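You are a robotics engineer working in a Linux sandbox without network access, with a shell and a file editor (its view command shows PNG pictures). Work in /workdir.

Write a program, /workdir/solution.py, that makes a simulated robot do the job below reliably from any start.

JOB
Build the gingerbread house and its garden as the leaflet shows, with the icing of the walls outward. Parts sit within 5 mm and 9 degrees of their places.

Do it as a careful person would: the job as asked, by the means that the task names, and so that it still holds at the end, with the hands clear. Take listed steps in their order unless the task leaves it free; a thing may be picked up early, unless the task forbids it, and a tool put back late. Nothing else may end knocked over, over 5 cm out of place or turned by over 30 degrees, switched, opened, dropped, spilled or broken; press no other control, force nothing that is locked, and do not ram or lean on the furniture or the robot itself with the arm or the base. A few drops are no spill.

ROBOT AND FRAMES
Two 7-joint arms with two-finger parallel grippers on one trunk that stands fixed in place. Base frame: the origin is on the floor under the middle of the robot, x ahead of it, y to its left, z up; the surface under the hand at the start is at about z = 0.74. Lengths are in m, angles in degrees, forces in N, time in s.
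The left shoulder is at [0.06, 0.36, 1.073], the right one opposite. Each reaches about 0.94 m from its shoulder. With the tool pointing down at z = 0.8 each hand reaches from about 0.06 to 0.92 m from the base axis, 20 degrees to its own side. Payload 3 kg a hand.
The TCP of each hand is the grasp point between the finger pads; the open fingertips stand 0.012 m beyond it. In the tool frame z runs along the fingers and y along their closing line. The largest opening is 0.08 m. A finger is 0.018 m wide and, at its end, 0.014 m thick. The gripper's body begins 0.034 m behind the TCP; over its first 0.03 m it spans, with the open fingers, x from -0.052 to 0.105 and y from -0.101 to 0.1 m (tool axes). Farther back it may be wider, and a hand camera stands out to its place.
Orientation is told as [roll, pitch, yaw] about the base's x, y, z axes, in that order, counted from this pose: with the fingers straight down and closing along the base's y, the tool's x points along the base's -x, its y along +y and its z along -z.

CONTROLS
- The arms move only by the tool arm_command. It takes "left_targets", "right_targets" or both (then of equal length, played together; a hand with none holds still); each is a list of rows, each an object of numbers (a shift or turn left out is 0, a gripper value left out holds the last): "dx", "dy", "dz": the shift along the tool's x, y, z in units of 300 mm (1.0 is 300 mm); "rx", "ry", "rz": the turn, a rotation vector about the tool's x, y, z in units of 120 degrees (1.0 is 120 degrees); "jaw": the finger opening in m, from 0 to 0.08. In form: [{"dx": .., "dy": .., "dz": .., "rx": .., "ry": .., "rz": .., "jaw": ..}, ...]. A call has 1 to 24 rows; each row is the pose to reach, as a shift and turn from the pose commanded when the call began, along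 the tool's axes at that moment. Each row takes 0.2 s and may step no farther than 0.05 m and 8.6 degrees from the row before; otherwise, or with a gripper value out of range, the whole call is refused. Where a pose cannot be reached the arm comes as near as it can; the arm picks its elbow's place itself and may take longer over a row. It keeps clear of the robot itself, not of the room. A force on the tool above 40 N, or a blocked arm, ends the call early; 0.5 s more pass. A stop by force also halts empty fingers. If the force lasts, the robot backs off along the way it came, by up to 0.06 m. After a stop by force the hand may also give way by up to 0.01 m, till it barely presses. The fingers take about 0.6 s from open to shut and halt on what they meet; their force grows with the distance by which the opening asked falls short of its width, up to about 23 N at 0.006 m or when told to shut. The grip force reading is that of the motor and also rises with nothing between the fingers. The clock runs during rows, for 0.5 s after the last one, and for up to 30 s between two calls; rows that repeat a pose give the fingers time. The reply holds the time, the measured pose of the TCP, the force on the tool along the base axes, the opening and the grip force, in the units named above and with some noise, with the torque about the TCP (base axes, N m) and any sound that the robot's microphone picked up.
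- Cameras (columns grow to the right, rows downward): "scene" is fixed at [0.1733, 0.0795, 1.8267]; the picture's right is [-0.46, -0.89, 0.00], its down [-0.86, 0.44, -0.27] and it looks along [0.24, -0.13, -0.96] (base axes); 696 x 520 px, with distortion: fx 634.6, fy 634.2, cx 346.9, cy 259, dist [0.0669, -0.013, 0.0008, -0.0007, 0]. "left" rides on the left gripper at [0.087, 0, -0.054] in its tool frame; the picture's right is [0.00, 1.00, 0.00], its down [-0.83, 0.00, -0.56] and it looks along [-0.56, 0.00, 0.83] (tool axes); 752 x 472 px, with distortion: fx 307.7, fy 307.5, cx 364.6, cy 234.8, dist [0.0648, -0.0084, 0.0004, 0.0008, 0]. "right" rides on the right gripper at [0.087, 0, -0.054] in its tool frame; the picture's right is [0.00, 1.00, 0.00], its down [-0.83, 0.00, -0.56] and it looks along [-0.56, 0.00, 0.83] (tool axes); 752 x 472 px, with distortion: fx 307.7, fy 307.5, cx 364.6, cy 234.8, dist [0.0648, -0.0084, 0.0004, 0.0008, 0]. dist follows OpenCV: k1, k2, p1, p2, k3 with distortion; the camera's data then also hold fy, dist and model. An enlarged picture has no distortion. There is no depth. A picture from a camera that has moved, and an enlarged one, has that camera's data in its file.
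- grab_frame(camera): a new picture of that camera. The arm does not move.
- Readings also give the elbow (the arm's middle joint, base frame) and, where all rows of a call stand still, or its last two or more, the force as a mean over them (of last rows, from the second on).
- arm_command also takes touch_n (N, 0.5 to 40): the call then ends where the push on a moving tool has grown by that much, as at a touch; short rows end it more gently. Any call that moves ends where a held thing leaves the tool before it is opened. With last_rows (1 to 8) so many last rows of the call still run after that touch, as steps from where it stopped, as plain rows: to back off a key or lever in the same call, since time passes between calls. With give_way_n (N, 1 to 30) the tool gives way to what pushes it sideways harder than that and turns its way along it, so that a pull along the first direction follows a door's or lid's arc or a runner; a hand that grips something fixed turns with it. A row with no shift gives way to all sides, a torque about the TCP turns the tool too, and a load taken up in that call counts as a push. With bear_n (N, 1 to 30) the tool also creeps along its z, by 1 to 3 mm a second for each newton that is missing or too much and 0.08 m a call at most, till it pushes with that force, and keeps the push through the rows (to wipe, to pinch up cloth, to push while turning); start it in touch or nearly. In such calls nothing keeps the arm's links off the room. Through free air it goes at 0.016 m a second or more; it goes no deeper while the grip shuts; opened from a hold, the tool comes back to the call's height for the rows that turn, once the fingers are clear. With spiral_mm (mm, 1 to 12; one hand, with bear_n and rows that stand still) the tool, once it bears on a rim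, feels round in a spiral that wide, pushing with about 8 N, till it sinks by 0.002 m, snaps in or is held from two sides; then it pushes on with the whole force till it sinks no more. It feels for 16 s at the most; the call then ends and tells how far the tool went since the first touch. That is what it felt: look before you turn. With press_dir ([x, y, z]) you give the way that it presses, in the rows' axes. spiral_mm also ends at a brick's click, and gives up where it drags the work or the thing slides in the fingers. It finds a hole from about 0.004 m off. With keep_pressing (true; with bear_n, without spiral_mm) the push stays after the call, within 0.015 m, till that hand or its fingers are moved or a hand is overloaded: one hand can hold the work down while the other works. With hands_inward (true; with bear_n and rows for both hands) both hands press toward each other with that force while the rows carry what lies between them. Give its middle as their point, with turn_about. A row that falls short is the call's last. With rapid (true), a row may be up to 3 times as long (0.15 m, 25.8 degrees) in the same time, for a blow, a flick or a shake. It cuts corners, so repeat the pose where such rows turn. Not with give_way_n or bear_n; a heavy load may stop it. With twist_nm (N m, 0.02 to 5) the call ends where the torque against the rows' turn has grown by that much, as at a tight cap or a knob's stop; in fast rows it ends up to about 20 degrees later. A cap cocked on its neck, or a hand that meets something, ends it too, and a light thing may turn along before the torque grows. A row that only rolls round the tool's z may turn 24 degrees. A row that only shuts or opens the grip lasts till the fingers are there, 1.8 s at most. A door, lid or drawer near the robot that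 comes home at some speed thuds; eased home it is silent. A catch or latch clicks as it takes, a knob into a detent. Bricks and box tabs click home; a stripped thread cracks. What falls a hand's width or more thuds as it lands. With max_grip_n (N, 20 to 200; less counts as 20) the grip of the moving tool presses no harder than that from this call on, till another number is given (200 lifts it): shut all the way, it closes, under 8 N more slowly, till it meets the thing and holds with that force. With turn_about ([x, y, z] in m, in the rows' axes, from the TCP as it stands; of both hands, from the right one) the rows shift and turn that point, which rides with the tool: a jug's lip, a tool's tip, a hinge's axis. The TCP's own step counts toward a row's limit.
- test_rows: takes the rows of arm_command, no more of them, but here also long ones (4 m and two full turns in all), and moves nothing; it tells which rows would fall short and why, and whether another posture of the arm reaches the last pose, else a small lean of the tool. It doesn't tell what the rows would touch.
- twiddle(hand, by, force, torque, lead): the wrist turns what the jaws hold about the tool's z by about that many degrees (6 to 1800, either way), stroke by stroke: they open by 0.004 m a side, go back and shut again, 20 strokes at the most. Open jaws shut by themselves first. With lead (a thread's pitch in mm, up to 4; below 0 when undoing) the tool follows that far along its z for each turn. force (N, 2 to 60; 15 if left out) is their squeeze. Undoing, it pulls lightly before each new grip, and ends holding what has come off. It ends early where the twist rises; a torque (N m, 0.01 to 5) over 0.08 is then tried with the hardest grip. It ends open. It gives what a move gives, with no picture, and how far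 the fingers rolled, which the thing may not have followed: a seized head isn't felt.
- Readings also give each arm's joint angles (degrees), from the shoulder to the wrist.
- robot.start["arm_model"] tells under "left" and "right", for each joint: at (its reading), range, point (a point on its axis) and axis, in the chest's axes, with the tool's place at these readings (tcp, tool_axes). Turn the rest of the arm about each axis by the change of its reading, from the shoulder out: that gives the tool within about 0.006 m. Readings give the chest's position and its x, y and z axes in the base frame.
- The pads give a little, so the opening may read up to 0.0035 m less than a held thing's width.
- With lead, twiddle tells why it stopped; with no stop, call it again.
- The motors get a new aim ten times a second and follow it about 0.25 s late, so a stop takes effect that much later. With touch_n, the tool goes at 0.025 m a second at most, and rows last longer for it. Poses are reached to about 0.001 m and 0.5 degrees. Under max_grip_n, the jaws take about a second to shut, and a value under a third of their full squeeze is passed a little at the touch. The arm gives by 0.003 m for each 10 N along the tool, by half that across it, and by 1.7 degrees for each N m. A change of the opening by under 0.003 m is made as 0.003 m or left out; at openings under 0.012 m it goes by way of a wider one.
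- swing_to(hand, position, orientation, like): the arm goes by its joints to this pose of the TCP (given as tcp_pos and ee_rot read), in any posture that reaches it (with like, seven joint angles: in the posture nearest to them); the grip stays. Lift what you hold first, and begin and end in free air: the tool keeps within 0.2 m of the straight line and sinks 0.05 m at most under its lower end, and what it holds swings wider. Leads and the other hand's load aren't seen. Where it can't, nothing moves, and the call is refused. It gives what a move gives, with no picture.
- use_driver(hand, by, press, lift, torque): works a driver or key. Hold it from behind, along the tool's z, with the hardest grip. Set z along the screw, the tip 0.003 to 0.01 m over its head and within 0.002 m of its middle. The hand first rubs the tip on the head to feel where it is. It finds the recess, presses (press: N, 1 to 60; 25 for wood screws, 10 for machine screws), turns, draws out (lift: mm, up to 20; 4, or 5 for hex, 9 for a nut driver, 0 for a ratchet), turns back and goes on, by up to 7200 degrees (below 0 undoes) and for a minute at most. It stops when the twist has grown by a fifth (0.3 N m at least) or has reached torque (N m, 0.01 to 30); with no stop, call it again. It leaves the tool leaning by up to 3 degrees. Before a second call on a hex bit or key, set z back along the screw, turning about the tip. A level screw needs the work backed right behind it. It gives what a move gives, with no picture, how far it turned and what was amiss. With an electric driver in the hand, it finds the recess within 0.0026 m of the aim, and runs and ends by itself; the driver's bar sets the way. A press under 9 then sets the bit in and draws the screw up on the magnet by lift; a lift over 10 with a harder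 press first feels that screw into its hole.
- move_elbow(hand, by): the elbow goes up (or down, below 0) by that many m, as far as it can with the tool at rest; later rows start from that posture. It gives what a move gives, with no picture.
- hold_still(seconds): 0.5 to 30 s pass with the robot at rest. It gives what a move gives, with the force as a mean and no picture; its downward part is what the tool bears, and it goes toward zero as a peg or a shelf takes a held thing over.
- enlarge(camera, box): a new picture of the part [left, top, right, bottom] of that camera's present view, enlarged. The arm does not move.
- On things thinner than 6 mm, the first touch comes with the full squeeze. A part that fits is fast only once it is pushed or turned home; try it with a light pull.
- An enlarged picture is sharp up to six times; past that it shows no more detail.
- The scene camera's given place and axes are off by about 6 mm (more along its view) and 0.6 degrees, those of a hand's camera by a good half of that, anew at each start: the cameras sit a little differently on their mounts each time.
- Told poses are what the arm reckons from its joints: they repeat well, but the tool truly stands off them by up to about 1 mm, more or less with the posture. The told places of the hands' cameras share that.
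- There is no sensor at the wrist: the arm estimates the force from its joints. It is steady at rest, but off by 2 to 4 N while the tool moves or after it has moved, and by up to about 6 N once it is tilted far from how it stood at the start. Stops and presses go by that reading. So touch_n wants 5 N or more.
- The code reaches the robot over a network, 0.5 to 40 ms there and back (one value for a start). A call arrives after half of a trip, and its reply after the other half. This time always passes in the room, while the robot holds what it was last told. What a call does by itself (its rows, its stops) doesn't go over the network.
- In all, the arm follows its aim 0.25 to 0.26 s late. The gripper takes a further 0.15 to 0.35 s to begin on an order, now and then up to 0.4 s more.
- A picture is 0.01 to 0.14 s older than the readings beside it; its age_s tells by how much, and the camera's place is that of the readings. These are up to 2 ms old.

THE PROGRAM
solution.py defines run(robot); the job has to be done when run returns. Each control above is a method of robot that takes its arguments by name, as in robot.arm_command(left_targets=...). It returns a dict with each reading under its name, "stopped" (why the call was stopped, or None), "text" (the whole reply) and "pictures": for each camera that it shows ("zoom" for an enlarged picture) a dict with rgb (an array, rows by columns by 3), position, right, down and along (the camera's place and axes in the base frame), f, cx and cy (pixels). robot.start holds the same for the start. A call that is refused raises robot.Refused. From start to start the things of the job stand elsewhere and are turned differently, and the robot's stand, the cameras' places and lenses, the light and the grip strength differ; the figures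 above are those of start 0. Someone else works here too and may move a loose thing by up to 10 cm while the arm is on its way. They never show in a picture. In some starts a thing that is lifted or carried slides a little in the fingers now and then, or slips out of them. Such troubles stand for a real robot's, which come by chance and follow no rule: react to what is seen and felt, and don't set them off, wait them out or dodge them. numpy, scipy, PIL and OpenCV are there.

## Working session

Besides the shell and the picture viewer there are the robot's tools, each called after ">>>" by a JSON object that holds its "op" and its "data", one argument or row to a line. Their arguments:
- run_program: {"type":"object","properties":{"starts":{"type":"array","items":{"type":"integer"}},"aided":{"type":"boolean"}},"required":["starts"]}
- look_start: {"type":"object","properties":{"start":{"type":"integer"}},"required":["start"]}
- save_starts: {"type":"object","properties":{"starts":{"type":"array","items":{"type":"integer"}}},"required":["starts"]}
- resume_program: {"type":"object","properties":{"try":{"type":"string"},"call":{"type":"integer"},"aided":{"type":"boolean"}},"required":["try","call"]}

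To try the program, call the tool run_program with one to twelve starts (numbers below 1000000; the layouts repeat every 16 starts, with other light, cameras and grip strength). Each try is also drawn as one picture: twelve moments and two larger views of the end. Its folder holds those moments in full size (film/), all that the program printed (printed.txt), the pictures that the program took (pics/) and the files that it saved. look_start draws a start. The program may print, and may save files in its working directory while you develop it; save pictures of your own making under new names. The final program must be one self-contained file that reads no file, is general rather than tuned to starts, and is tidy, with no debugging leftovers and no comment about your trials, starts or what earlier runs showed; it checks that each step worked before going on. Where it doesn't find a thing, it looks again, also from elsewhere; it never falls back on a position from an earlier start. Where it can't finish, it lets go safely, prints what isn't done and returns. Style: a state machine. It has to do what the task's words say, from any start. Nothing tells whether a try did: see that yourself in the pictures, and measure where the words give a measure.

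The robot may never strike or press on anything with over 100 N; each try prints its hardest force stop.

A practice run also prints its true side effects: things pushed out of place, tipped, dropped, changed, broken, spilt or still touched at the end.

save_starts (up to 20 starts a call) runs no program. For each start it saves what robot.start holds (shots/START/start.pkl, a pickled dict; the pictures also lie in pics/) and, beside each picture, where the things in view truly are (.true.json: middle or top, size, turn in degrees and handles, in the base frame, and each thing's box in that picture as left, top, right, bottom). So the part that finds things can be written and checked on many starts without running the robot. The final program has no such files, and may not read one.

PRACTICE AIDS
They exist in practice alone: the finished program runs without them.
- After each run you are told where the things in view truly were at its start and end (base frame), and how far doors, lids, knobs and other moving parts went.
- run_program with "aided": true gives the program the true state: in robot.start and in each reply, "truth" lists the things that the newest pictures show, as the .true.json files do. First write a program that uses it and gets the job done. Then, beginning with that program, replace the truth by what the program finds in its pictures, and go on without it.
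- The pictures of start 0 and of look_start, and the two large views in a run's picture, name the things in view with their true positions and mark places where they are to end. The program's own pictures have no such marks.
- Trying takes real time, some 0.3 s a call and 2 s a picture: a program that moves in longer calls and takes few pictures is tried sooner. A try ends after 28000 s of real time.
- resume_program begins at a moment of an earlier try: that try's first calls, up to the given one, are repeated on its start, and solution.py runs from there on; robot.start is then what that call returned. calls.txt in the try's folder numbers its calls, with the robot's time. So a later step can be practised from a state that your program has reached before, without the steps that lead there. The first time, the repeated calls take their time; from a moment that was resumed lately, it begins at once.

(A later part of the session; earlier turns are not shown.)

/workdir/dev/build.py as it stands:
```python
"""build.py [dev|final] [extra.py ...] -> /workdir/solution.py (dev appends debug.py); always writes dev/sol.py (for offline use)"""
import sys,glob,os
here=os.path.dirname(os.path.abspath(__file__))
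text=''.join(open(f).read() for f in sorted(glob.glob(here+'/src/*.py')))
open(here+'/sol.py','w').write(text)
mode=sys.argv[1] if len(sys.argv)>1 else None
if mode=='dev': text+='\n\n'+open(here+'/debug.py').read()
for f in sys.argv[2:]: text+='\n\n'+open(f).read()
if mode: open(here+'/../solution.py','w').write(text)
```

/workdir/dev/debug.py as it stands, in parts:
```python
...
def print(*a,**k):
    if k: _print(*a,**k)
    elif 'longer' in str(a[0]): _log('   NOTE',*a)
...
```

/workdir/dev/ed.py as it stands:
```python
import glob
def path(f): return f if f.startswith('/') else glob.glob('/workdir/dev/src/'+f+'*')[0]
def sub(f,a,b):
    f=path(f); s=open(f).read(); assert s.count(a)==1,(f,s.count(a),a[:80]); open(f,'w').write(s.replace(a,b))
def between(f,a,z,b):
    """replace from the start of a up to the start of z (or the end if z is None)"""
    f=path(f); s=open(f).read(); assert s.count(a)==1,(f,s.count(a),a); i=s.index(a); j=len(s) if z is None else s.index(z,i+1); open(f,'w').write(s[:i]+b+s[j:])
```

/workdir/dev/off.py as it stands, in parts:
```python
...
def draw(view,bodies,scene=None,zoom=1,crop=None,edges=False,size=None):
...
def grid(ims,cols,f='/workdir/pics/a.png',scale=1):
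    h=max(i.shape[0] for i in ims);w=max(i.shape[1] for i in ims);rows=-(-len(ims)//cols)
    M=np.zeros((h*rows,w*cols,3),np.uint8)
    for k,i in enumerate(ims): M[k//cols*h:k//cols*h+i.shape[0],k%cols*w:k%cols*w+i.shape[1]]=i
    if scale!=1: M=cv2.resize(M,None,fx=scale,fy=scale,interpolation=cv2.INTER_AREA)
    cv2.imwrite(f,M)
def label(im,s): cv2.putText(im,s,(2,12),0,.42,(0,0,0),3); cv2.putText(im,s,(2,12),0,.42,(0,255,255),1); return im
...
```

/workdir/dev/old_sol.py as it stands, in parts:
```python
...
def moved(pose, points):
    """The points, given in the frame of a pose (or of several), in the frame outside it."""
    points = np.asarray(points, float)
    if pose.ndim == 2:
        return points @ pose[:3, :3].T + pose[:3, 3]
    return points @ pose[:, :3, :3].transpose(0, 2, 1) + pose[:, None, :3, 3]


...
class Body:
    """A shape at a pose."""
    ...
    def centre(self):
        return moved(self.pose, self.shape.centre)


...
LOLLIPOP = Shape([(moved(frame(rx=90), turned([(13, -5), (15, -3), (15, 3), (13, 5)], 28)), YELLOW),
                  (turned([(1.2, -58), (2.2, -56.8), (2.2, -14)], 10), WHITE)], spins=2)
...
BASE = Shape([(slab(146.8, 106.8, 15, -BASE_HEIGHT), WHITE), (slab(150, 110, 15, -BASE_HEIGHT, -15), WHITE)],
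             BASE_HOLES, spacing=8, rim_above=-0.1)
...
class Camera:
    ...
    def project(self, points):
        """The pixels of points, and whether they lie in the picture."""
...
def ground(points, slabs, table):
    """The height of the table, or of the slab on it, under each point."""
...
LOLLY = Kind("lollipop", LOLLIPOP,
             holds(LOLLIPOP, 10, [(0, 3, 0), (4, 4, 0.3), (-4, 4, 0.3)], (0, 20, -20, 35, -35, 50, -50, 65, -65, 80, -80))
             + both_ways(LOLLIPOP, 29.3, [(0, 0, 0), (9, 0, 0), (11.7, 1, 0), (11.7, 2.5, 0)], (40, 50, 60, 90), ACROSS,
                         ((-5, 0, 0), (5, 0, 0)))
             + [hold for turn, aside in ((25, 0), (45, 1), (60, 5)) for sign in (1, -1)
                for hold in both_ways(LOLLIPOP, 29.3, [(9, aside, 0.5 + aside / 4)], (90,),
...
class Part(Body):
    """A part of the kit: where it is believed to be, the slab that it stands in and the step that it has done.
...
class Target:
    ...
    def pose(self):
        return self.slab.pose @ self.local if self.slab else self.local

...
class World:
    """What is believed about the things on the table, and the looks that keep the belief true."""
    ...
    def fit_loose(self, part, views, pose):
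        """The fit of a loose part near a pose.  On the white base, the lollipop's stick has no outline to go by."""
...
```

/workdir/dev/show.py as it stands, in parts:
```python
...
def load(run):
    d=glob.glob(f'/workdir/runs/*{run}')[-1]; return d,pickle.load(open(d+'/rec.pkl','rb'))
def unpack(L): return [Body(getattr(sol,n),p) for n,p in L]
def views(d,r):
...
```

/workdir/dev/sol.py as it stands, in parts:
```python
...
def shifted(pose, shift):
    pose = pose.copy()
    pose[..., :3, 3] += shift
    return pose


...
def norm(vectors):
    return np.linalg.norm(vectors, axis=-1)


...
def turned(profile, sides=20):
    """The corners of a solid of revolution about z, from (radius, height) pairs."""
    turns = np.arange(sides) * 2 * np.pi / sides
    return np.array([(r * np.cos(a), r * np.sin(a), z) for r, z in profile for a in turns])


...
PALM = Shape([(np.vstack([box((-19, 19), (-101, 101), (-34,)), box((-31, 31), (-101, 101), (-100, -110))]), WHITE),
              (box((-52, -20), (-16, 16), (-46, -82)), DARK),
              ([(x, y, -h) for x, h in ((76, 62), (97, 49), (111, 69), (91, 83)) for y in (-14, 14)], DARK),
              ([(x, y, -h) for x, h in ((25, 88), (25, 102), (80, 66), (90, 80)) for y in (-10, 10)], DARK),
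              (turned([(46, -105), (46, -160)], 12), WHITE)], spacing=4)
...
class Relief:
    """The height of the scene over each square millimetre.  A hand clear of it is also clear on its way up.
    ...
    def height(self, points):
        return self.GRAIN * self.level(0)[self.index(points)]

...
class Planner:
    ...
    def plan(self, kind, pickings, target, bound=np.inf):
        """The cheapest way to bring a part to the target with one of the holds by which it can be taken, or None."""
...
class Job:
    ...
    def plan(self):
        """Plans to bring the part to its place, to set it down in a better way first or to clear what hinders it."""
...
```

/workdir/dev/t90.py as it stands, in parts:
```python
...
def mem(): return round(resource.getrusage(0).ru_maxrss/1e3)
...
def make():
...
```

```bash
cd /workdir/dev; cat debug.py; cat > t94.py <<'E'
import t90
from off import *
import sol,tracemalloc
j=t90.make(); tracemalloc.start()
def wrap(cls,name):
    f=getattr(cls,name)
    def g(*a,**k):
        tracemalloc.reset_peak(); c0=tracemalloc.get_traced_memory()[0]; r=f(*a,**k); c,p=tracemalloc.get_traced_memory()
        if p-c0>30e6: print(name,round(c0/1e6),round(p/1e6),round(c/1e6))
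        return r
    setattr(cls,name,g)
for c,n in ((Relief,'stances'),(sol,'contacts'),(sol,'chance_holds'),(Strategy,'drag')): wrap(c,n)
print(j.plan(),t90.mem()); print(len(PALM.skin),len(Relief.FINGERS))
E
python t94.py
```

```text
# ---- development only
import pickle, time, traceback, sys, warnings
warnings.filterwarnings('ignore',message='Gimbal')
_LOG=open('log.txt','w',buffering=1); _REC=[]; _VIEWS={}; _N=[0]; _JOB=[None]; _TRUTH=[[]]; _STATE=['']
_NAMES={id(v):k for k,v in list(globals().items()) if isinstance(v,Shape)}
np.set_printoptions(precision=1,suppress=True,linewidth=200)
def _py(T): return np.r_[T[:3,3],Rotation.from_matrix(T[:3,:3]).as_euler('xyz',degrees=True)]
def _log(*a): print(*a,file=_LOG)
def _idx(j): return -1 if j is None or j.step is None else [s is j.step for s in STEPS].index(True)
def _pack(bs): return [(_NAMES[id(b.shape)],b.pose.copy()) for b in bs]
_sq=Shape.squashed; _KEEP=[]
def _squashed(self,axis,ratio):
    n=_sq(self,axis,ratio); _NAMES[id(n)]=_NAMES[id(self)]; _KEEP.append(n); n.sq=(axis.copy(),ratio); return n
Shape.squashed=_squashed
_call=Rig.call
def _rcall(self,control,**kw):
    _N[0]+=1
    try: r=_call(self,control,**kw)
    except Setback as e:
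        _N[0]-=1; _log('   REFUSED',_N[0],str(e)[:100],{k:np.round(v,3).tolist() if k!='hand' else v for k,v in kw.items() if 'targets' not in k},[a.joints.tolist() for a in self.arms]); raise
    if r.get('truth'): _TRUTH[0]=r['truth']
    if r.get('stopped'): _log('   STOP',_N[0],control,r['stopped'][:200].replace('stopped in row','row'),[np.round(r[h+'_wrist_force'],1) for h in('left','right')])
    snd=[l for l in r.get('text','').split('\n') if 'sound' in l.lower() or 'heard' in l.lower()]
    if snd: _log('   SOUND',_N[0],snd)
    return r
Rig.call=_rcall
_look=Arm.look
def _alook(self,*a,**k):
    v=_look(self,*a,**k); v.n=_N[0]; v.arm=self; v.truth=_TRUTH[0]; return v
Arm.look=_alook
_fit=fit
def fit(body,views,scene,*a,**k):
    f=_fit(body,views,scene,*a,**k); who=sys._getframe(1).f_code.co_name
    if who=='refine': _RF.append(f); return f
    if who=='fit_either': who=sys._getframe(2).f_code.co_name
    if who=='<genexpr>': who='rival'
    if who!='fits' and not (who=='rival' and f.quality<.5): _note(who,body,views,scene,f)
    return f
def _note(who,body,views,scene,f):
    nm=_NAMES[id(body.shape)]; c=moved(f.pose,body.shape.centre)
    _REC.append(dict(who=who,step=_idx(_JOB[0]),state=_STATE[0],name=nm,sq=getattr(body.shape,'sq',None),start=body.pose.copy(),pose=f.pose,q=f.quality,scene=_pack(scene),
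        views=[dict(n=v.n,pose=v.pose.copy(),focus=v.focus,middle=v.middle,lens=v.lens,hands=_pack(v.hands),gain=v.arm.gain) for v in views]))
    P=moved(f.pose,body.shape.corners); mid=(P.min(0)+P.max(0))/2
    tr=[(np.array(t['centre'])*1000-mid,t.get('tilt')) for t in views[-1].truth if 'centre' in t and norm(np.array(t['centre'])*1000-mid)<9 and who!='anchor'][:1]
    _log(f'   #{len(_REC)-1} {who} {nm} v{[v.n for v in views]} q={f.quality:.2f}/{f.last:.2f} s{f.support:.0f} d={offset(body.pose,f.pose)}',*(['T',*tr[0]] if tr else []))
_refine=refine; _RF=[]
def refine(kind,pose,views,scene,floor,again=True):
    _RF.clear(); f=_refine(kind,pose,views,scene,floor,again); _note('refine',Body(kind.shape,pose),views,scene,f)
    _log('      at',_py(f.pose),'rivals',[(round(float(g.quality),2),round(float(angle(g.pose[:3,2],f.pose[:3,2])))) for g in sorted(_RF,key=lambda g:-g.quality) if angle(g.pose[:3,2],f.pose[:3,2])>30][:2]); return f
_pry=World.pry
def _wpry(self,part):
    _log('   NOTE pry',part.kind.name,part.trace.round()); _pry(self,part); _log('   pried',part.pose is not None)
World.pry=_wpry
_face=World.face
def _wface(self,part,views):
    p=part.pose; _face(self,part,views)
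    if part.pose is not p: _log('   NOTE FLIPPED',part.kind.name)
World.face=_wface
def _wrap(name):
    m=getattr(Job,name)
    def w(self):
        _JOB[0]=self; _STATE[0]=name; t=time.process_time(); n=_N[0]
        if name!='next': _log(f'{_idx(self)} {name.upper()} call {n} clock {self.world.rig.readings["clock"]:.0f}')
        try: r=m(self)
        except Setback as e:
            _log('   SETBACK',e); raise
        except Exception:
            _log('   NOTE CRASH',traceback.format_exc()); raise
        finally:
            if time.process_time()-t>3: _log(f'   cpu {time.process_time()-t:.1f}')
        if name=='plan' and r is State.PICK:
            p=self.route; _log(f'   {self.part.kind.name} {p.arm.name} cost {p.cost:.1f} w {p.hold.width} hold {_py(p.hold.tool@DOWN)} gap {p.pick.gap} tool {_py(p.pick.tool@DOWN)}')
            if not any(p.hold is h for h in self.part.kind.holds) or p.pick.way[:2].any() or p.relay: _log(f'   NOTE {"chance "*(not any(p.hold is h for h in self.part.kind.holds))}{"lean "*bool(p.pick.way[:2].any())}{"relay"*bool(p.relay)}')
            if not p.target.step: _log(f'   NOTE detour({self.part.kind.name}{" in hole" if p.target.slab else ""})')
        if name=='pick' and r in(State.CARRY,State.HAND_OVER): _log(f'   opening {self.arm.opening:.1f} squeeze {self.arm.squeeze:.0f} width {self.route.hold.width}')
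        if name=='carry': _log(f'   cost {self.stance.cost:.1f} gap {self.stance.gap} drop {self.stance.drop} height {self.height} tool {_py(self.stance.tool@DOWN)}')
        if name=='verify': _log('   placed',np.round(difference(self.part.shape,self.part.pose,self.world.base.pose@self.step.goal),1),'short',round(self.short,1))
        if name=='measure': _log('   held',offset(inverse(self.route.hold.tool),self.arm.held))
        if name=='next' and _idx(self)>=_STOP: return State.PARK
        if r is State.PARK and name!='inspect' and self.step is not None and _SKIP and not (self.arm and self.arm.load):
            _log('   NOTE SKIPPED'); _SKIPS.append(1); self.candidates()[0].step=self.step; self.inspections=9
            for k in {0:(4,5,6),1:(4,5,6),4:(5,6),5:(6,)}.get(_idx(self),()):
                if any(s is STEPS[k] for s in self.steps_left()): [p for p in self.world.unbuilt() if p.kind is STEPS[k].kind][0].step=STEPS[k]
            if len(_SKIPS)<4: return State.NEXT
        return r
    setattr(Job,name,w)
_STOP=99; _SKIP=True; _SKIPS=[]; Job.PATIENCE=9
for _s in State:
    if _s is not State.DONE: _wrap(_s.name.lower())
_print=print
def print(*a,**k):
    if k: _print(*a,**k)
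    elif 'longer' in str(a[0]): _log('   NOTE',*a)
def run(robot):
    try: Job(robot).run()
    except Exception:
        _log(traceback.format_exc()); _print(traceback.format_exc()[-600:])
    finally:
        j=_JOB[0]; _log('END calls',_N[0],'cpu',round(time.process_time()))
        pickle.dump(dict(rec=_REC,parts=[(p.kind.name,p.pose,p.step is not None) for p in j.world.parts],slabs=_pack([s for s in j.world.slabs if s.pose is not None]),leaflets=_pack(j.world.leaflets),
            arms=[(a.mount,a.shift,a.gain) for a in j.world.arms],start=dict(robot.start),homes=[p.slab is not None for p in j.world.parts]),open('rec.pkl','wb'))

_drag=Strategy.drag
def _sdrag(self,part,*without):
    d=_drag(self,part,*without)
    if d and sys._getframe(1).f_code.co_name=='drag': _log(f'   NOTE {"drag" if d.push[2] else "push"}({part.kind.name} {d.shift[:2].round()} cost {d.stance.cost:.1f} way {d.stance.way[:2]} tool {_py(d.stance.tool@DOWN)})')
    return d
Strategy.drag=_sdrag
import 103
0.7326878077577935 [-97.2   -0.34   5.02] [0.5  0.86 0.  ]
contacts 35 110 35
contacts 99 175 100
contacts 164 240 164
contacts 164 240 164
contacts 164 240 164
contacts 164 240 164
contacts 164 240 164
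contacts 164 240 164
contacts 164 240 164
contacts 164 240 164
contacts 164 240 164
contacts 164 240 164
drag 9 240 9
State.DRAG 365
2731 438
```

```bash
cd /workdir/dev; cat > e3.py <<'E'
from ed import *
between('60','''    gaps = np.array([fingers[..., 2] - own.height''','''class Planner''','''    gaps = fingers[..., 2] - own.height(fingers)
    stroke = gaps.min(1)
    strays = [(fingers[..., 2] - own.height(fingers + miss)).min(1) for miss in turned([(2.5, 0)], 4)]
    touching = gaps < stroke[:, None] + 1.5
    levers = norm((np.einsum("tp,tpk->tk", touching, fingers) / touching.sum(1)[:, None] - middle)[:, :2])
    costs = levers / (12 if push[2] else 6) + 1.5 * np.ptp([stroke, *strays], axis=0) + (tilts / 45) ** 2
    good = (costs < 8) & (stroke < 100)
    return shifted(tools, np.outer(stroke - 5, push))[good], costs[good]


''')
E
python e3.py; python build.py; python t90.py | sed -n 3,4p; cat show.py | head -30
```

```text
made 162
State.DRAG 13 s 344 MB None
"""show.py RUN idx idx ... : overlays of recorded fits -> pics/a.png ; 'f' prefix = full picture"""
from off import *
import glob,sol
def load(run):
    d=glob.glob(f'/workdir/runs/*{run}')[-1]; return d,pickle.load(open(d+'/rec.pkl','rb'))
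def unpack(L): return [Body(getattr(sol,n),p) for n,p in L]
def views(d,r):
    out=[]
    for v in r['views']:
        calls=[l.split() for l in open(d+'/calls.txt') if l[0].isdigit()]
        k=[int(l[0]) for l in calls if l[3] in('grab_frame','enlarge')].index(v['n'])
        f=sorted((g for g in glob.glob(d+'/pics/*.png') if '/000_' not in g),key=lambda g:int(os.path.basename(g).split('_')[0]))[k]
        p=dict(rgb=cv2.imread(f)[...,::-1],f=v['focus'][0],fy=v['focus'][1],cx=v['middle'][0]+.5,cy=v['middle'][1]+.5,dist=v['lens'])
        out.append(View(p,v['pose'],unpack(v['hands']),v['gain'])); out[-1].n=v['n']
    return out
if __name__=='__main__':
    ims=[];full=False
    for a in sys.argv[1:]:
        if 'start' in a: d,R=load(a); continue
        full=a[0]=='f'; k=int(a.lstrip('f')); r=R['rec'][k]; sh=getattr(sol,r['name']); b=Body(sh.squashed(*r['sq']) if r.get('sq') else sh,r['pose']); sc=unpack(r['scene'])
        for v in views(d,r):
            im=draw(v,[b]+sc,[b]+sc) if full else draw(v,[b],sc,crop=b,size=380)
            ims.append(label(im,f"#{k} {r['who']} {r['name']} v{v.n} q{r['q']:.2f}"))
    grid(ims,2 if full else min(4,len(ims)))
```

```bash
cd /workdir/dev; cat > t95.py <<'E'
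from show import *
import old_sol
ims=[];n=0
for d in sorted(glob.glob('/workdir/runs/0[345]*_start*')):
    try: R=pickle.load(open(d+'/rec.pkl','rb'))
    except Exception: continue
    last=None
    for k,r in enumerate(R['rec']):
        if r['name']=='LOLLIPOP' and r['who']=='refine' and r['state']=='study':
            sc=unpack(r['scene']); base=[b for b in sc if b.shape is BASE][0]
            if not ground(r['pose'][:3,3],[base],0.) or (last is not None and norm(last-r['pose'][:3,3])<6): continue
            last=r['pose'][:3,3]
            try: vs=views(d,r)
            except Exception as e: continue
            w=World.__new__(World); w.base=base; w.slabs=sc[:3]; w.parts=sc[3:]; w.table=base.pose[2,3]-20
            p=Part(LOLLY,None,r['start']); f=w.fit_loose(p,vs,r['start'])
            b=Body(LOLLIPOP,f.pose); im=draw(vs[0],[b],sc,crop=b,size=260)
            c,_=vs[0].project(b.centre[None]); rr=1.35*b.shape.radius*vs[0].focus[0]/norm(b.centre-vs[0].origin)+6
            u=(vs[0].project(moved(f.pose,[(0,0,-15),(0,0,-58)]))[0]-(c[0]-rr))*260/(2*rr); cv2.circle(im,tuple(u[1].astype(int)),4,(255,0,255),1)
            ims.append(label(im,f"{d[-12:]} q{f.quality:.2f} z{f.pose[2,3]-base.pose[2,3]:.0f} t{f.pose[2,2]:.2f}"))
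print(len(ims)); grid(ims[:24],6)
E
python t95.py
```

```text
21
```

View /workdir/pics/a.png

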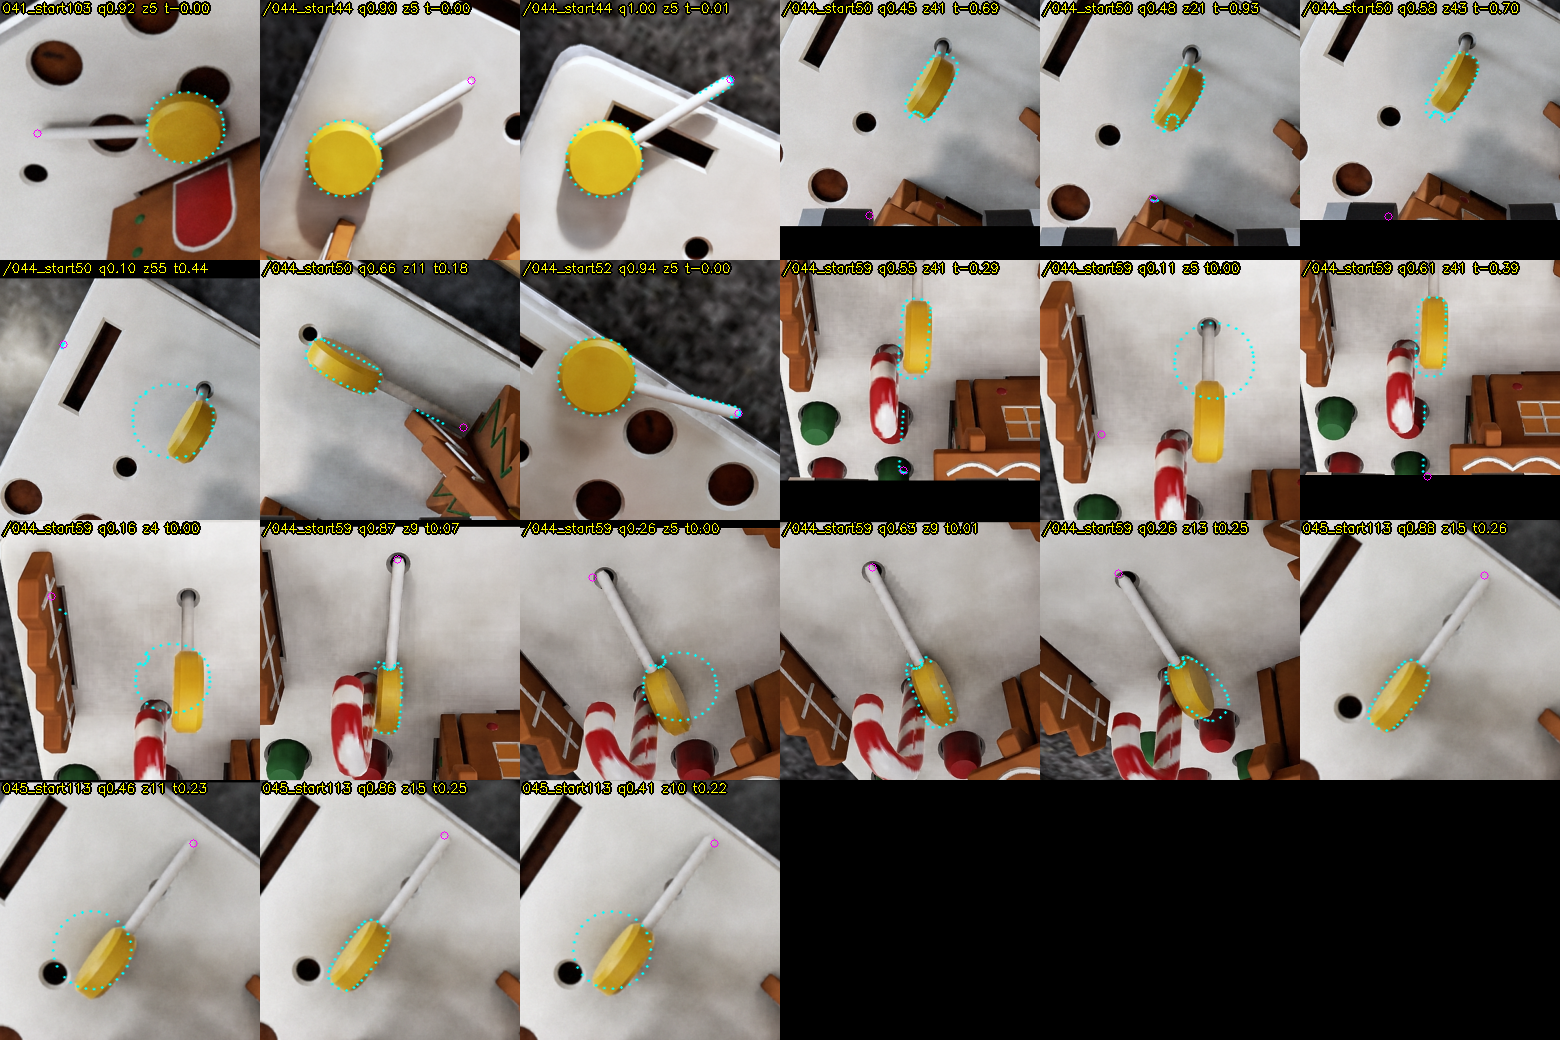

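>>> {"op": "run_program", "data": {
  "starts": [141,142,143,144,145,146,147,148,149,150]
}}

```text
start 141: the program ran to its end; ended at 1366 s after 884 calls; force stops 0; side effects: none; picture: runs/055_start141/film.png
truly, at the start (base frame, m): iced house base middle [0.565, 0.08, 0.75], turned -90.0 degrees; back gable middle [0.648, 0.416, 0.798], turned -96.0 degrees; front gable middle [0.584, 0.338, 0.798], turned -96.0 degrees; side wall middle [0.539, 0.438, 0.781], turned -96.0 degrees; side wall middle [0.529, 0.332, 0.781], turned -96.0 degrees; lower tree half middle [0.485, 0.443, 0.783], turned -96.0 degrees; gingerbread fence middle [0.43, 0.449, 0.767], turned -96.0 degrees; lower tree half middle [0.474, 0.338, 0.783], turned -96.0 degrees; gingerbread fence middle [0.419, 0.344, 0.767], turned -96.0 degrees; upper tree half middle [0.636, 0.304, 0.782], turned -96.0 degrees; roof panel middle [0.597, -0.147, 0.769], turned 90.0 degrees; candy cane middle [0.459, -0.154, 0.782], turned -92.0 degrees; upper tree half middle [0.596, 0.449, 0.782], turned -96.0 degrees; roof panel middle [0.614, -0.295, 0.769], turned 0.0 degrees; candy cane middle [0.455, -0.29, 0.782], turned -92.0 degrees; sugar stick middle [0.505, -0.222, 0.765], turned -92.0 degrees
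truly, at the end (base frame, m): iced house base middle [0.565, 0.08, 0.75], turned -90.0 degrees; back gable middle [0.642, 0.08, 0.8], turned 90.0 degrees; front gable middle [0.549, 0.08, 0.8], turned -90.0 degrees; side wall middle [0.594, 0.122, 0.783], turned 179.0 degrees; side wall middle [0.594, 0.038, 0.783], turned 0.0 degrees; lower tree half middle [0.608, 0.188, 0.785], turned 90.0 degrees; gingerbread fence middle [0.476, 0.178, 0.769], turned -90.0 degrees; lower tree half middle [0.608, -0.028, 0.785], turned -90.0 degrees; gingerbread fence middle [0.475, -0.018, 0.769], turned -90.0 degrees; upper tree half middle [0.607, -0.027, 0.798], turned -180.0 degrees; roof panel middle [0.595, 0.117, 0.844], turned 90.0 degrees; candy cane middle [0.513, 0.004, 0.784], turned -90.0 degrees; upper tree half middle [0.608, 0.188, 0.798], turned 0.0 degrees; roof panel middle [0.595, 0.043, 0.844], turned 90.0 degrees; candy cane middle [0.513, 0.156, 0.784], turned 89.0 degrees; sugar stick middle [0.595, 0.08, 0.861], turned 0.0 degrees
side wall, pick: the left hand was held up
lollipop, seat: the part was held up 13 mm over its place
lollipop, verify: the part does not sit in its place
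green gumdrop, seat: the part has turned in the fingers

start 142: the program ran to its end; ended at 1110 s after 630 calls; force stops 0; side effects: house wall0 broken; house roof1 broken; picture: runs/055_start142/film.png
truly, at the start (base frame, m): iced house base middle [0.478, -0.104, 0.75], turned -88.0 degrees; back gable middle [0.555, 0.217, 0.798], turned -90.0 degrees; front gable middle [0.5, 0.133, 0.798], turned -90.0 degrees; side wall middle [0.445, 0.228, 0.781], turned -90.0 degrees; side wall middle [0.445, 0.122, 0.781], turned -90.0 degrees; lower tree half middle [0.39, 0.228, 0.783], turned -90.0 degrees; gingerbread fence middle [0.335, 0.228, 0.767], turned -90.0 degrees; lower tree half middle [0.39, 0.122, 0.783], turned -90.0 degrees; gingerbread fence middle [0.335, 0.122, 0.767], turned -90.0 degrees; upper tree half middle [0.555, 0.105, 0.782], turned -90.0 degrees; roof panel middle [0.491, -0.369, 0.769], turned -89.0 degrees; candy cane middle [0.353, -0.357, 0.782], turned -89.0 degrees; upper tree half middle [0.5, 0.245, 0.782], turned -90.0 degrees; roof panel middle [0.577, -0.481, 0.767], turned -97.0 degrees; candy cane middle [0.355, -0.493, 0.782], turned -89.0 degrees; sugar stick middle [0.402, -0.423, 0.765], turned -89.0 degrees
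truly, at the end (base frame, m): iced house base middle [0.478, -0.106, 0.75], turned -89.0 degrees; back gable middle [0.554, -0.104, 0.8], turned 91.0 degrees; front gable middle [0.462, -0.106, 0.8], turned -89.0 degrees; side wall middle [0.507, -0.064, 0.783], turned -178.0 degrees; side wall middle [0.509, -0.147, 0.783], turned 1.0 degrees; lower tree half middle [0.39, 0.228, 0.783], turned -90.0 degrees; gingerbread fence middle [0.335, 0.228, 0.767], turned -90.0 degrees; lower tree half middle [0.39, 0.122, 0.783], turned -90.0 degrees; gingerbread fence middle [0.335, 0.122, 0.767], turned -90.0 degrees; upper tree half middle [0.555, 0.105, 0.782], turned -90.0 degrees; roof panel middle [0.506, -0.068, 0.844], turned -89.0 degrees; candy cane middle [0.353, -0.357, 0.782], turned -89.0 degrees; upper tree half middle [0.5, 0.245, 0.782], turned -90.0 degrees; roof panel middle [0.514, -0.421, 0.769], turned -136.0 degrees; candy cane middle [0.355, -0.493, 0.782], turned -89.0 degrees; sugar stick middle [0.402, -0.423, 0.765], turned -89.0 degrees
front gable, pick: the right hand was held up
side wall, verify: the part does not sit in its place
side wall, seat: the part was held up 7 mm over its place
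roof panel, carry: the part slipped out of the fingers
roof panel, pick: the fingers closed to 60 mm
roof panel, pick: the fingers closed to 58 mm
roof panel, pick: the fingers closed to 57 mm
roof panel, pick: the fingers closed to 60 mm
roof panel, pick: the fingers closed to 59 mm
roof panel, pick: the fingers closed to 57 mm
roof panel, pick: the fingers closed to 57 mm
roof panel, pick: the fingers closed to 60 mm
roof panel, pick: the fingers closed to 60 mm
Not done: roof panel
Not done: sugar stick
Not done: lower tree half
Not done: lower tree half
Not done: upper tree half
Not done: upper tree half
Not done: lollipop
Not done: candy cane
Not done: candy cane
Not done: red gumdrop
Not done: green gumdrop
Not done: green gumdrop
Not done: red gumdrop
Not done: fence
Not done: fence

start 143: the program ran to its end; ended at 1557 s after 946 calls; force stops 0; side effects: none; picture: runs/055_start143/film.png
truly, at the start (base frame, m): iced house base middle [0.533, 0.035, 0.75], turned -95.0 degrees; back gable middle [0.599, 0.363, 0.798], turned -92.0 degrees; front gable middle [0.541, 0.281, 0.798], turned -92.0 degrees; side wall middle [0.489, 0.377, 0.781], turned -92.0 degrees; side wall middle [0.486, 0.271, 0.781], turned -92.0 degrees; lower tree half middle [0.434, 0.379, 0.783], turned -92.0 degrees; gingerbread fence middle [0.379, 0.381, 0.767], turned -92.0 degrees; lower tree half middle [0.431, 0.273, 0.783], turned -92.0 degrees; gingerbread fence middle [0.376, 0.275, 0.767], turned -92.0 degrees; upper tree half middle [0.596, 0.251, 0.782], turned -92.0 degrees; roof panel middle [0.571, -0.234, 0.769], turned -95.0 degrees; candy cane middle [0.434, -0.207, 0.782], turned -95.0 degrees; upper tree half middle [0.545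, 0.393, 0.782], turned -92.0 degrees; roof panel middle [0.561, -0.338, 0.769], turned -95.0 degrees; candy cane middle [0.422, -0.343, 0.782], turned -95.0 degrees; sugar stick middle [0.476, -0.278, 0.765], turned -95.0 degrees
truly, at the end (base frame, m): iced house base middle [0.533, 0.035, 0.75], turned -95.0 degrees; back gable middle [0.609, 0.029, 0.8], turned 85.0 degrees; front gable middle [0.517, 0.036, 0.8], turned -95.0 degrees; side wall middle [0.566, 0.075, 0.783], turned 175.0 degrees; lower tree half middle [0.585, 0.139, 0.785], turned 85.0 degrees; gingerbread fence middle [0.451, 0.14, 0.769], turned -95.0 degrees; lower tree half middle [0.568, -0.076, 0.785], turned -95.0 degrees; gingerbread fence middle [0.436, -0.055, 0.769], turned -95.0 degrees; upper tree half middle [0.567, -0.076, 0.798], turned 176.0 degrees; roof panel middle [0.565, 0.069, 0.844], turned -95.0 degrees; candy cane middle [0.475, -0.036, 0.784], turned -94.0 degrees; upper tree half middle [0.585, 0.14, 0.798], turned -5.0 degrees; roof panel middle [0.559, -0.004, 0.844], turned -95.0 degrees; candy cane middle [0.487, 0.115, 0.784], turned 84.0 degrees; sugar stick middle [0.563, 0.033, 0.861], turned -5.0 degrees; red gumdrop middle [0.442, 0.022, 0.764], turned 138.0 degrees
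green gumdrop, seat: the base was not seen in its place
green gumdrop, align: the right hand was held up
lollipop: no longer in its place
lollipop: no longer in its place

start 144: the program ran to its end; ended at 1313 s after 813 calls; force stops 0; side effects: none; picture: runs/055_start144/film.png
truly, at the start (base frame, m): iced house base middle [0.47, -0.006, 0.75], turned -88.0 degrees; back gable middle [0.596, 0.32, 0.798], turned -90.0 degrees; front gable middle [0.54, 0.237, 0.798], turned -90.0 degrees; side wall middle [0.486, 0.332, 0.781], turned -90.0 degrees; side wall middle [0.485, 0.226, 0.781], turned -90.0 degrees; lower tree half middle [0.431, 0.333, 0.783], turned -90.0 degrees; gingerbread fence middle [0.376, 0.333, 0.767], turned -90.0 degrees; lower tree half middle [0.43, 0.227, 0.783], turned -90.0 degrees; gingerbread fence middle [0.375, 0.227, 0.767], turned -90.0 degrees; upper tree half middle [0.595, 0.208, 0.782], turned -90.0 degrees; roof panel middle [0.567, -0.263, 0.769], turned -90.0 degrees; candy cane middle [0.429, -0.248, 0.782], turned -90.0 degrees; upper tree half middle [0.541, 0.349, 0.782], turned -90.0 degrees; roof panel middle [0.599, -0.389, 0.769], turned 169.0 degrees; sugar stick middle [0.47, -0.175, 0.747], turned 4.0 degrees; red gumdrop middle [0.399, -0.282, 0.768], turned -147.0 degrees
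truly, at the end (base frame, m): iced house base middle [0.47, -0.006, 0.75], turned -88.0 degrees; back gable middle [0.546, -0.002, 0.8], turned 92.0 degrees; front gable middle [0.454, -0.006, 0.8], turned -88.0 degrees; side wall middle [0.498, 0.037, 0.783], turned -178.0 degrees; side wall middle [0.501, -0.046, 0.783], turned 2.0 degrees; lower tree half middle [0.509, 0.104, 0.785], turned 93.0 degrees; gingerbread fence middle [0.376, 0.089, 0.769], turned -88.0 degrees; lower tree half middle [0.519, -0.112, 0.785], turned -88.0 degrees; gingerbread fence middle [0.384, -0.108, 0.769], turned -88.0 degrees; upper tree half middle [0.519, -0.113, 0.798], turned -178.0 degrees; roof panel middle [0.502, -0.041, 0.844], turned -88.0 degrees; candy cane middle [0.421, -0.084, 0.784], turned -88.0 degrees; upper tree half middle [0.509, 0.105, 0.798], turned -177.0 degrees; roof panel middle [0.498, 0.032, 0.844], turned -88.0 degrees; candy cane middle [0.415, 0.068, 0.784], turned 92.0 degrees; sugar stick middle [0.5, -0.004, 0.861], turned -178.0 degrees
candy cane, seat: the part was held up 14 mm over its place
lollipop: no longer in its place

start 145: the program ran to its end; ended at 1542 s after 957 calls; force stops 0; side effects: none; picture: runs/055_start145/film.png
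truly, at the start (base frame, m): iced house base middle [0.439, 0.036, 0.75], turned -96.0 degrees; back gable middle [0.555, 0.367, 0.798], turned -90.0 degrees; front gable middle [0.5, 0.283, 0.798], turned -90.0 degrees; side wall middle [0.445, 0.378, 0.781], turned -90.0 degrees; side wall middle [0.445, 0.272, 0.781], turned -90.0 degrees; lower tree half middle [0.39, 0.378, 0.783], turned -90.0 degrees; gingerbread fence middle [0.335, 0.378, 0.767], turned -90.0 degrees; lower tree half middle [0.39, 0.272, 0.783], turned -90.0 degrees; gingerbread fence middle [0.335, 0.272, 0.767], turned -90.0 degrees; upper tree half middle [0.555, 0.255, 0.782], turned -90.0 degrees; roof panel middle [0.52, -0.216, 0.769], turned -110.0 degrees; candy cane middle [0.37, -0.204, 0.782], turned -92.0 degrees; upper tree half middle [0.5, 0.395, 0.782], turned -90.0 degrees; roof panel middle [0.505, -0.327, 0.769], turned -92.0 degrees; candy cane middle [0.367, -0.34, 0.782], turned -91.0 degrees; sugar stick middle [0.417, -0.272, 0.765], turned -92.0 degrees
truly, at the end (base frame, m): iced house base middle [0.439, 0.036, 0.75], turned -96.0 degrees; back gable middle [0.515, 0.028, 0.8], turned 84.0 degrees; front gable middle [0.424, 0.038, 0.8], turned -96.0 degrees; side wall middle [0.473, 0.075, 0.783], turned 174.0 degrees; lower tree half middle [0.494, 0.138, 0.785], turned -96.0 degrees; gingerbread fence middle [0.36, 0.142, 0.769], turned -96.0 degrees; lower tree half middle [0.471, -0.075, 0.785], turned -96.0 degrees; gingerbread fence middle [0.339, -0.052, 0.769], turned -96.0 degrees; upper tree half middle [0.494, 0.138, 0.798], turned -6.0 degrees; roof panel middle [0.473, 0.07, 0.844], turned -96.0 degrees; candy cane middle [0.395, 0.117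, 0.784], turned 84.0 degrees; upper tree half middle [0.47, -0.075, 0.798], turned 174.0 degrees; roof panel middle [0.465, -0.003, 0.844], turned -96.0 degrees; candy cane middle [0.38, -0.034, 0.784], turned -96.0 degrees; sugar stick middle [0.469, 0.033, 0.861], turned 174.0 degrees; red gumdrop middle [0.389, 0.062, 0.764], turned -2.0 degrees

start 146: the program ran to its end; ended at 1328 s after 840 calls; force stops 0; side effects: none; picture: runs/055_start146/film.png
truly, at the start (base frame, m): iced house base middle [0.565, -0.07, 0.75], turned -90.0 degrees; back gable middle [0.667, 0.257, 0.798], turned -92.0 degrees; front gable middle [0.609, 0.175, 0.798], turned -92.0 degrees; side wall middle [0.557, 0.271, 0.781], turned -92.0 degrees; side wall middle [0.554, 0.166, 0.781], turned -92.0 degrees; lower tree half middle [0.502, 0.273, 0.783], turned -92.0 degrees; gingerbread fence middle [0.447, 0.275, 0.767], turned -92.0 degrees; lower tree half middle [0.499, 0.167, 0.783], turned -92.0 degrees; gingerbread fence middle [0.444, 0.169, 0.767], turned -92.0 degrees; upper tree half middle [0.663, 0.145, 0.782], turned -92.0 degrees; roof panel middle [0.61, -0.32, 0.769], turned -91.0 degrees; candy cane middle [0.472, -0.303, 0.782], turned -91.0 degrees; upper tree half middle [0.612, 0.287, 0.782], turned -92.0 degrees; roof panel middle [0.608, -0.424, 0.769], turned -91.0 degrees; candy cane middle [0.469, -0.439, 0.782], turned -91.0 degrees; sugar stick middle [0.519, -0.37, 0.765], turned -91.0 degrees
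truly, at the end (base frame, m): iced house base middle [0.565, -0.07, 0.75], turned -90.0 degrees; back gable middle [0.641, -0.07, 0.8], turned 90.0 degrees; front gable middle [0.548, -0.069, 0.8], turned -90.0 degrees; side wall middle [0.595, -0.028, 0.783], turned -180.0 degrees; side wall middle [0.594, -0.112, 0.783], turned 0.0 degrees; lower tree half middle [0.609, 0.038, 0.785], turned -90.0 degrees; gingerbread fence middle [0.475, 0.029, 0.769], turned -90.0 degrees; lower tree half middle [0.609, -0.178, 0.785], turned -90.0 degrees; gingerbread fence middle [0.475, -0.167, 0.769], turned -90.0 degrees; upper tree half middle [0.608, -0.178, 0.798], turned 179.0 degrees; roof panel middle [0.595, -0.033, 0.844], turned -90.0 degrees; candy cane middle [0.513, -0.145, 0.784], turned -89.0 degrees; upper tree half middle [0.609, 0.038, 0.798], turned 180.0 degrees; roof panel middle [0.595, -0.106, 0.844], turned -90.0 degrees; candy cane middle [0.513, 0.006, 0.784], turned 90.0 degrees; sugar stick middle [0.594, -0.07, 0.861], turned 180.0 degrees

start 147: the program ran to its end; ended at 1728 s after 1075 calls; force stops 0; side effects: none; picture: runs/055_start147/film.png
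truly, at the start (base frame, m): iced house base middle [0.483, -0.002, 0.75], turned -90.0 degrees; back gable middle [0.555, 0.317, 0.798], turned -90.0 degrees; front gable middle [0.5, 0.233, 0.798], turned -90.0 degrees; side wall middle [0.445, 0.328, 0.781], turned -90.0 degrees; side wall middle [0.445, 0.222, 0.781], turned -90.0 degrees; lower tree half middle [0.39, 0.328, 0.783], turned -90.0 degrees; gingerbread fence middle [0.335, 0.328, 0.767], turned -90.0 degrees; lower tree half middle [0.39, 0.222, 0.783], turned -90.0 degrees; gingerbread fence middle [0.335, 0.222, 0.767], turned -90.0 degrees; upper tree half middle [0.555, 0.205, 0.782], turned -90.0 degrees; roof panel middle [0.529, -0.273, 0.769], turned -92.0 degrees; candy cane middle [0.392, -0.255, 0.782], turned -92.0 degrees; upper tree half middle [0.5, 0.345, 0.782], turned -90.0 degrees; roof panel middle [0.565, -0.396, 0.769], turned -95.0 degrees; candy cane middle [0.388, -0.39, 0.782], turned -91.0 degrees; sugar stick middle [0.438, -0.322, 0.765], turned -92.0 degrees
truly, at the end (base frame, m): iced house base middle [0.483, -0.003, 0.75], turned -89.0 degrees; back gable middle [0.559, -0.001, 0.8], turned 91.0 degrees; front gable middle [0.467, -0.002, 0.8], turned -89.0 degrees; side wall middle [0.513, -0.044, 0.783], turned 1.0 degrees; lower tree half middle [0.525, 0.106, 0.785], turned 90.0 degrees; gingerbread fence middle [0.392, 0.094, 0.769], turned -89.0 degrees; lower tree half middle [0.527, -0.11, 0.785], turned -89.0 degrees; gingerbread fence middle [0.394, -0.101, 0.769], turned -89.0 degrees; upper tree half middle [0.526, -0.109, 0.798], turned -179.0 degrees; roof panel middle [0.513, -0.038, 0.844], turned -89.0 degrees; candy cane middle [0.433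, -0.079, 0.784], turned -82.0 degrees; upper tree half middle [0.524, 0.106, 0.798], turned -180.0 degrees; roof panel middle [0.512, 0.035, 0.844], turned -89.0 degrees; candy cane middle [0.43, 0.073, 0.784], turned 90.0 degrees; sugar stick middle [0.513, -0.002, 0.861], turned 1.0 degrees; red gumdrop middle [0.393, -0.024, 0.764], turned 180.0 degrees
lollipop, verify: the part does not sit in its place
fence, seat: the base was not seen in its place
fence, seat: the part was held up 6 mm over its place
fence, seat: the part was held up 6 mm over its place
lollipop: no longer in its place
lollipop: no longer in its place
lollipop, verify: the part does not sit in its place
lollipop, verify: the part does not sit in its place

start 148: the program ran to its end; ended at 1209 s after 782 calls; force stops 0; side effects: none; picture: runs/055_start148/film.png
truly, at the start (base frame, m): iced house base middle [0.487, 0.037, 0.75], turned -94.0 degrees; back gable middle [0.555, 0.367, 0.798], turned -90.0 degrees; front gable middle [0.5, 0.283, 0.798], turned -90.0 degrees; side wall middle [0.445, 0.378, 0.781], turned -90.0 degrees; side wall middle [0.445, 0.272, 0.781], turned -90.0 degrees; lower tree half middle [0.39, 0.378, 0.783], turned -90.0 degrees; gingerbread fence middle [0.335, 0.378, 0.767], turned -90.0 degrees; lower tree half middle [0.39, 0.272, 0.783], turned -90.0 degrees; gingerbread fence middle [0.335, 0.272, 0.767], turned -90.0 degrees; upper tree half middle [0.555, 0.255, 0.782], turned -90.0 degrees; roof panel middle [0.517, -0.213, 0.769], turned -90.0 degrees; candy cane middle [0.379, -0.199, 0.782], turned -90.0 degrees; upper tree half middle [0.5, 0.395, 0.782], turned -90.0 degrees; roof panel middle [0.581, -0.334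, 0.769], turned 12.0 degrees; candy cane middle [0.379, -0.335, 0.782], turned -90.0 degrees; sugar stick middle [0.427, -0.265, 0.765], turned -90.0 degrees
truly, at the end (base frame, m): iced house base middle [0.487, 0.037, 0.75], turned -94.0 degrees; back gable middle [0.563, 0.031, 0.8], turned 85.0 degrees; front gable middle [0.471, 0.038, 0.8], turned -95.0 degrees; side wall middle [0.514, -0.007, 0.783], turned -5.0 degrees; lower tree half middle [0.539, 0.141, 0.785], turned -94.0 degrees; gingerbread fence middle [0.404, 0.141, 0.769], turned -95.0 degrees; lower tree half middle [0.523, -0.074, 0.785], turned -94.0 degrees; gingerbread fence middle [0.39, -0.054, 0.769], turned -94.0 degrees; upper tree half middle [0.523, -0.074, 0.798], turned 176.0 degrees; roof panel middle [0.515, -0.002, 0.844], turned -95.0 degrees; candy cane middle [0.43, -0.035, 0.784], turned -95.0 degrees; upper tree half middle [0.538, 0.141, 0.798], turned -4.0 degrees; roof panel middle [0.52, 0.071, 0.844], turned 85.0 degrees; candy cane middle [0.441, 0.116, 0.784], turned 86.0 degrees; sugar stick middle [0.518, 0.035, 0.861], turned -5.0 degrees; red gumdrop middle [0.395, 0.023, 0.764], turned -99.0 degrees
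lollipop, verify: the part does not sit in its place
lollipop, verify: the part does not sit in its place

start 149: the program ran to its end; ended at 1234 s after 762 calls; force stops 0; side effects: none; picture: runs/055_start149/film.png
truly, at the start (base frame, m): iced house base middle [0.42, 0.025, 0.75], turned 178.0 degrees; back gable middle [0.552, 0.348, 0.798], turned -97.0 degrees; front gable middle [0.487, 0.272, 0.798], turned -97.0 degrees; side wall middle [0.444, 0.373, 0.781], turned -97.0 degrees; side wall middle [0.431, 0.268, 0.781], turned -97.0 degrees; lower tree half middle [0.39, 0.381, 0.783], turned -97.0 degrees; gingerbread fence middle [0.335, 0.388, 0.767], turned -97.0 degrees; lower tree half middle [0.376, 0.275, 0.783], turned -97.0 degrees; gingerbread fence middle [0.322, 0.283, 0.767], turned -97.0 degrees; upper tree half middle [0.538, 0.237, 0.782], turned -97.0 degrees; roof panel middle [0.535, -0.164, 0.769], turned -85.0 degrees; candy cane middle [0.379, -0.198, 0.782], turned -90.0 degrees; upper tree half middle [0.501, 0.383, 0.782], turned -97.0 degrees; roof panel middle [0.54, -0.317, 0.769], turned 28.0 degrees; candy cane middle [0.379, -0.334, 0.782], turned -90.0 degrees; sugar stick middle [0.316, -0.112, 0.747], turned -31.0 degrees
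truly, at the end (base frame, m): iced house base middle [0.42, 0.025, 0.75], turned 178.0 degrees; back gable middle [0.417, -0.051, 0.8], turned -2.0 degrees; front gable middle [0.42, 0.042, 0.8], turned 178.0 degrees; side wall middle [0.46, -0.006, 0.783], turned 88.0 degrees; side wall middle [0.377, -0.003, 0.783], turned -92.0 degrees; lower tree half middle [0.526, -0.022, 0.785], turned -2.0 degrees; gingerbread fence middle [0.521, 0.112, 0.769], turned 178.0 degrees; lower tree half middle [0.31, -0.015, 0.785], turned -2.0 degrees; gingerbread fence middle [0.326, 0.119, 0.769], turned 178.0 degrees; upper tree half middle [0.31, -0.015, 0.798], turned -92.0 degrees; roof panel middle [0.455, -0.006, 0.844], turned 178.0 degrees; candy cane middle [0.497, 0.075, 0.784], turned -2.0 degrees; upper tree half middle [0.526, -0.022, 0.798], turned -92.0 degrees; roof panel middle [0.382, -0.004, 0.844], turned 178.0 degrees; candy cane middle [0.346, 0.08, 0.784], turned 178.0 degrees; sugar stick middle [0.419, -0.004, 0.861], turned -92.0 degrees

start 150: the program ran to its end; ended at 1165 s after 506 calls; force stops 0; side effects: house front broken; picture: runs/055_start150/film.png
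truly, at the start (base frame, m): iced house base middle [0.584, -0.016, 0.75], turned -91.0 degrees; back gable middle [0.654, 0.319, 0.798], turned -88.0 degrees; front gable middle [0.602, 0.233, 0.798], turned -88.0 degrees; side wall middle [0.544, 0.326, 0.781], turned -88.0 degrees; side wall middle [0.548, 0.22, 0.781], turned -88.0 degrees; lower tree half middle [0.489, 0.324, 0.783], turned -88.0 degrees; gingerbread fence middle [0.434, 0.322, 0.767], turned -88.0 degrees; lower tree half middle [0.493, 0.218, 0.783], turned -88.0 degrees; gingerbread fence middle [0.438, 0.216, 0.767], turned -88.0 degrees; upper tree half middle [0.658, 0.207, 0.782], turned -88.0 degrees; roof panel middle [0.616, -0.272, 0.769], turned -89.0 degrees; candy cane middle [0.477, -0.259, 0.782], turned -89.0 degrees; upper tree half middle [0.598, 0.345, 0.782], turned -88.0 degrees; roof panel middle [0.663, -0.387, 0.769], turned 150.0 degrees; candy cane middle [0.479, -0.395, 0.782], turned -89.0 degrees; sugar stick middle [0.526, -0.325, 0.765], turned -89.0 degrees
truly, at the end (base frame, m): iced house base middle [0.584, -0.016, 0.75], turned -91.0 degrees; back gable middle [0.654, 0.319, 0.798], turned -88.0 degrees; front gable middle [0.507, 0.041, 0.764], turned -96.0 degrees; side wall middle [0.544, 0.326, 0.781], turned -88.0 degrees; side wall middle [0.548, 0.22, 0.781], turned -88.0 degrees; lower tree half middle [0.489, 0.324, 0.783], turned -88.0 degrees; gingerbread fence middle [0.434, 0.322, 0.767], turned -88.0 degrees; lower tree half middle [0.493, 0.218, 0.783], turned -88.0 degrees; gingerbread fence middle [0.438, 0.216, 0.767], turned -88.0 degrees; upper tree half middle [0.658, 0.207, 0.782], turned -88.0 degrees; roof panel middle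 [0.616, -0.272, 0.769], turned -89.0 degrees; candy cane middle [0.477, -0.259, 0.782], turned -89.0 degrees; upper tree half middle [0.598, 0.345, 0.782], turned -88.0 degrees; roof panel middle [0.663, -0.387, 0.769], turned 150.0 degrees; candy cane middle [0.479, -0.395, 0.782], turned -89.0 degrees; sugar stick middle [0.526, -0.325, 0.765], turned -89.0 degrees
front gable, carry: the left arm was stopped: stopped (left hand): the held thing left the tool; the commanded pose is now the measured one
front gable, hand_over: the part slipped out of the fingers
front gable, pick: the fingers closed to 53 mm
front gable, search: not found
front gable, search: not found
front gable, search: not found
front gable, search: not found
front gable, search: not found
front gable, search: not found
Not done: front gable
Not done: back gable
Not done: side wall
Not done: side wall
Not done: roof panel
Not done: roof panel
Not done: sugar stick
Not done: lower tree half
Not done: lower tree half
Not done: upper tree half
Not done: upper tree half
Not done: lollipop
Not done: candy cane
Not done: candy cane
Not done: red gumdrop
Not done: green gumdrop
Not done: green gumdrop
Not done: red gumdrop
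Not done: fence
Not done: fence
```

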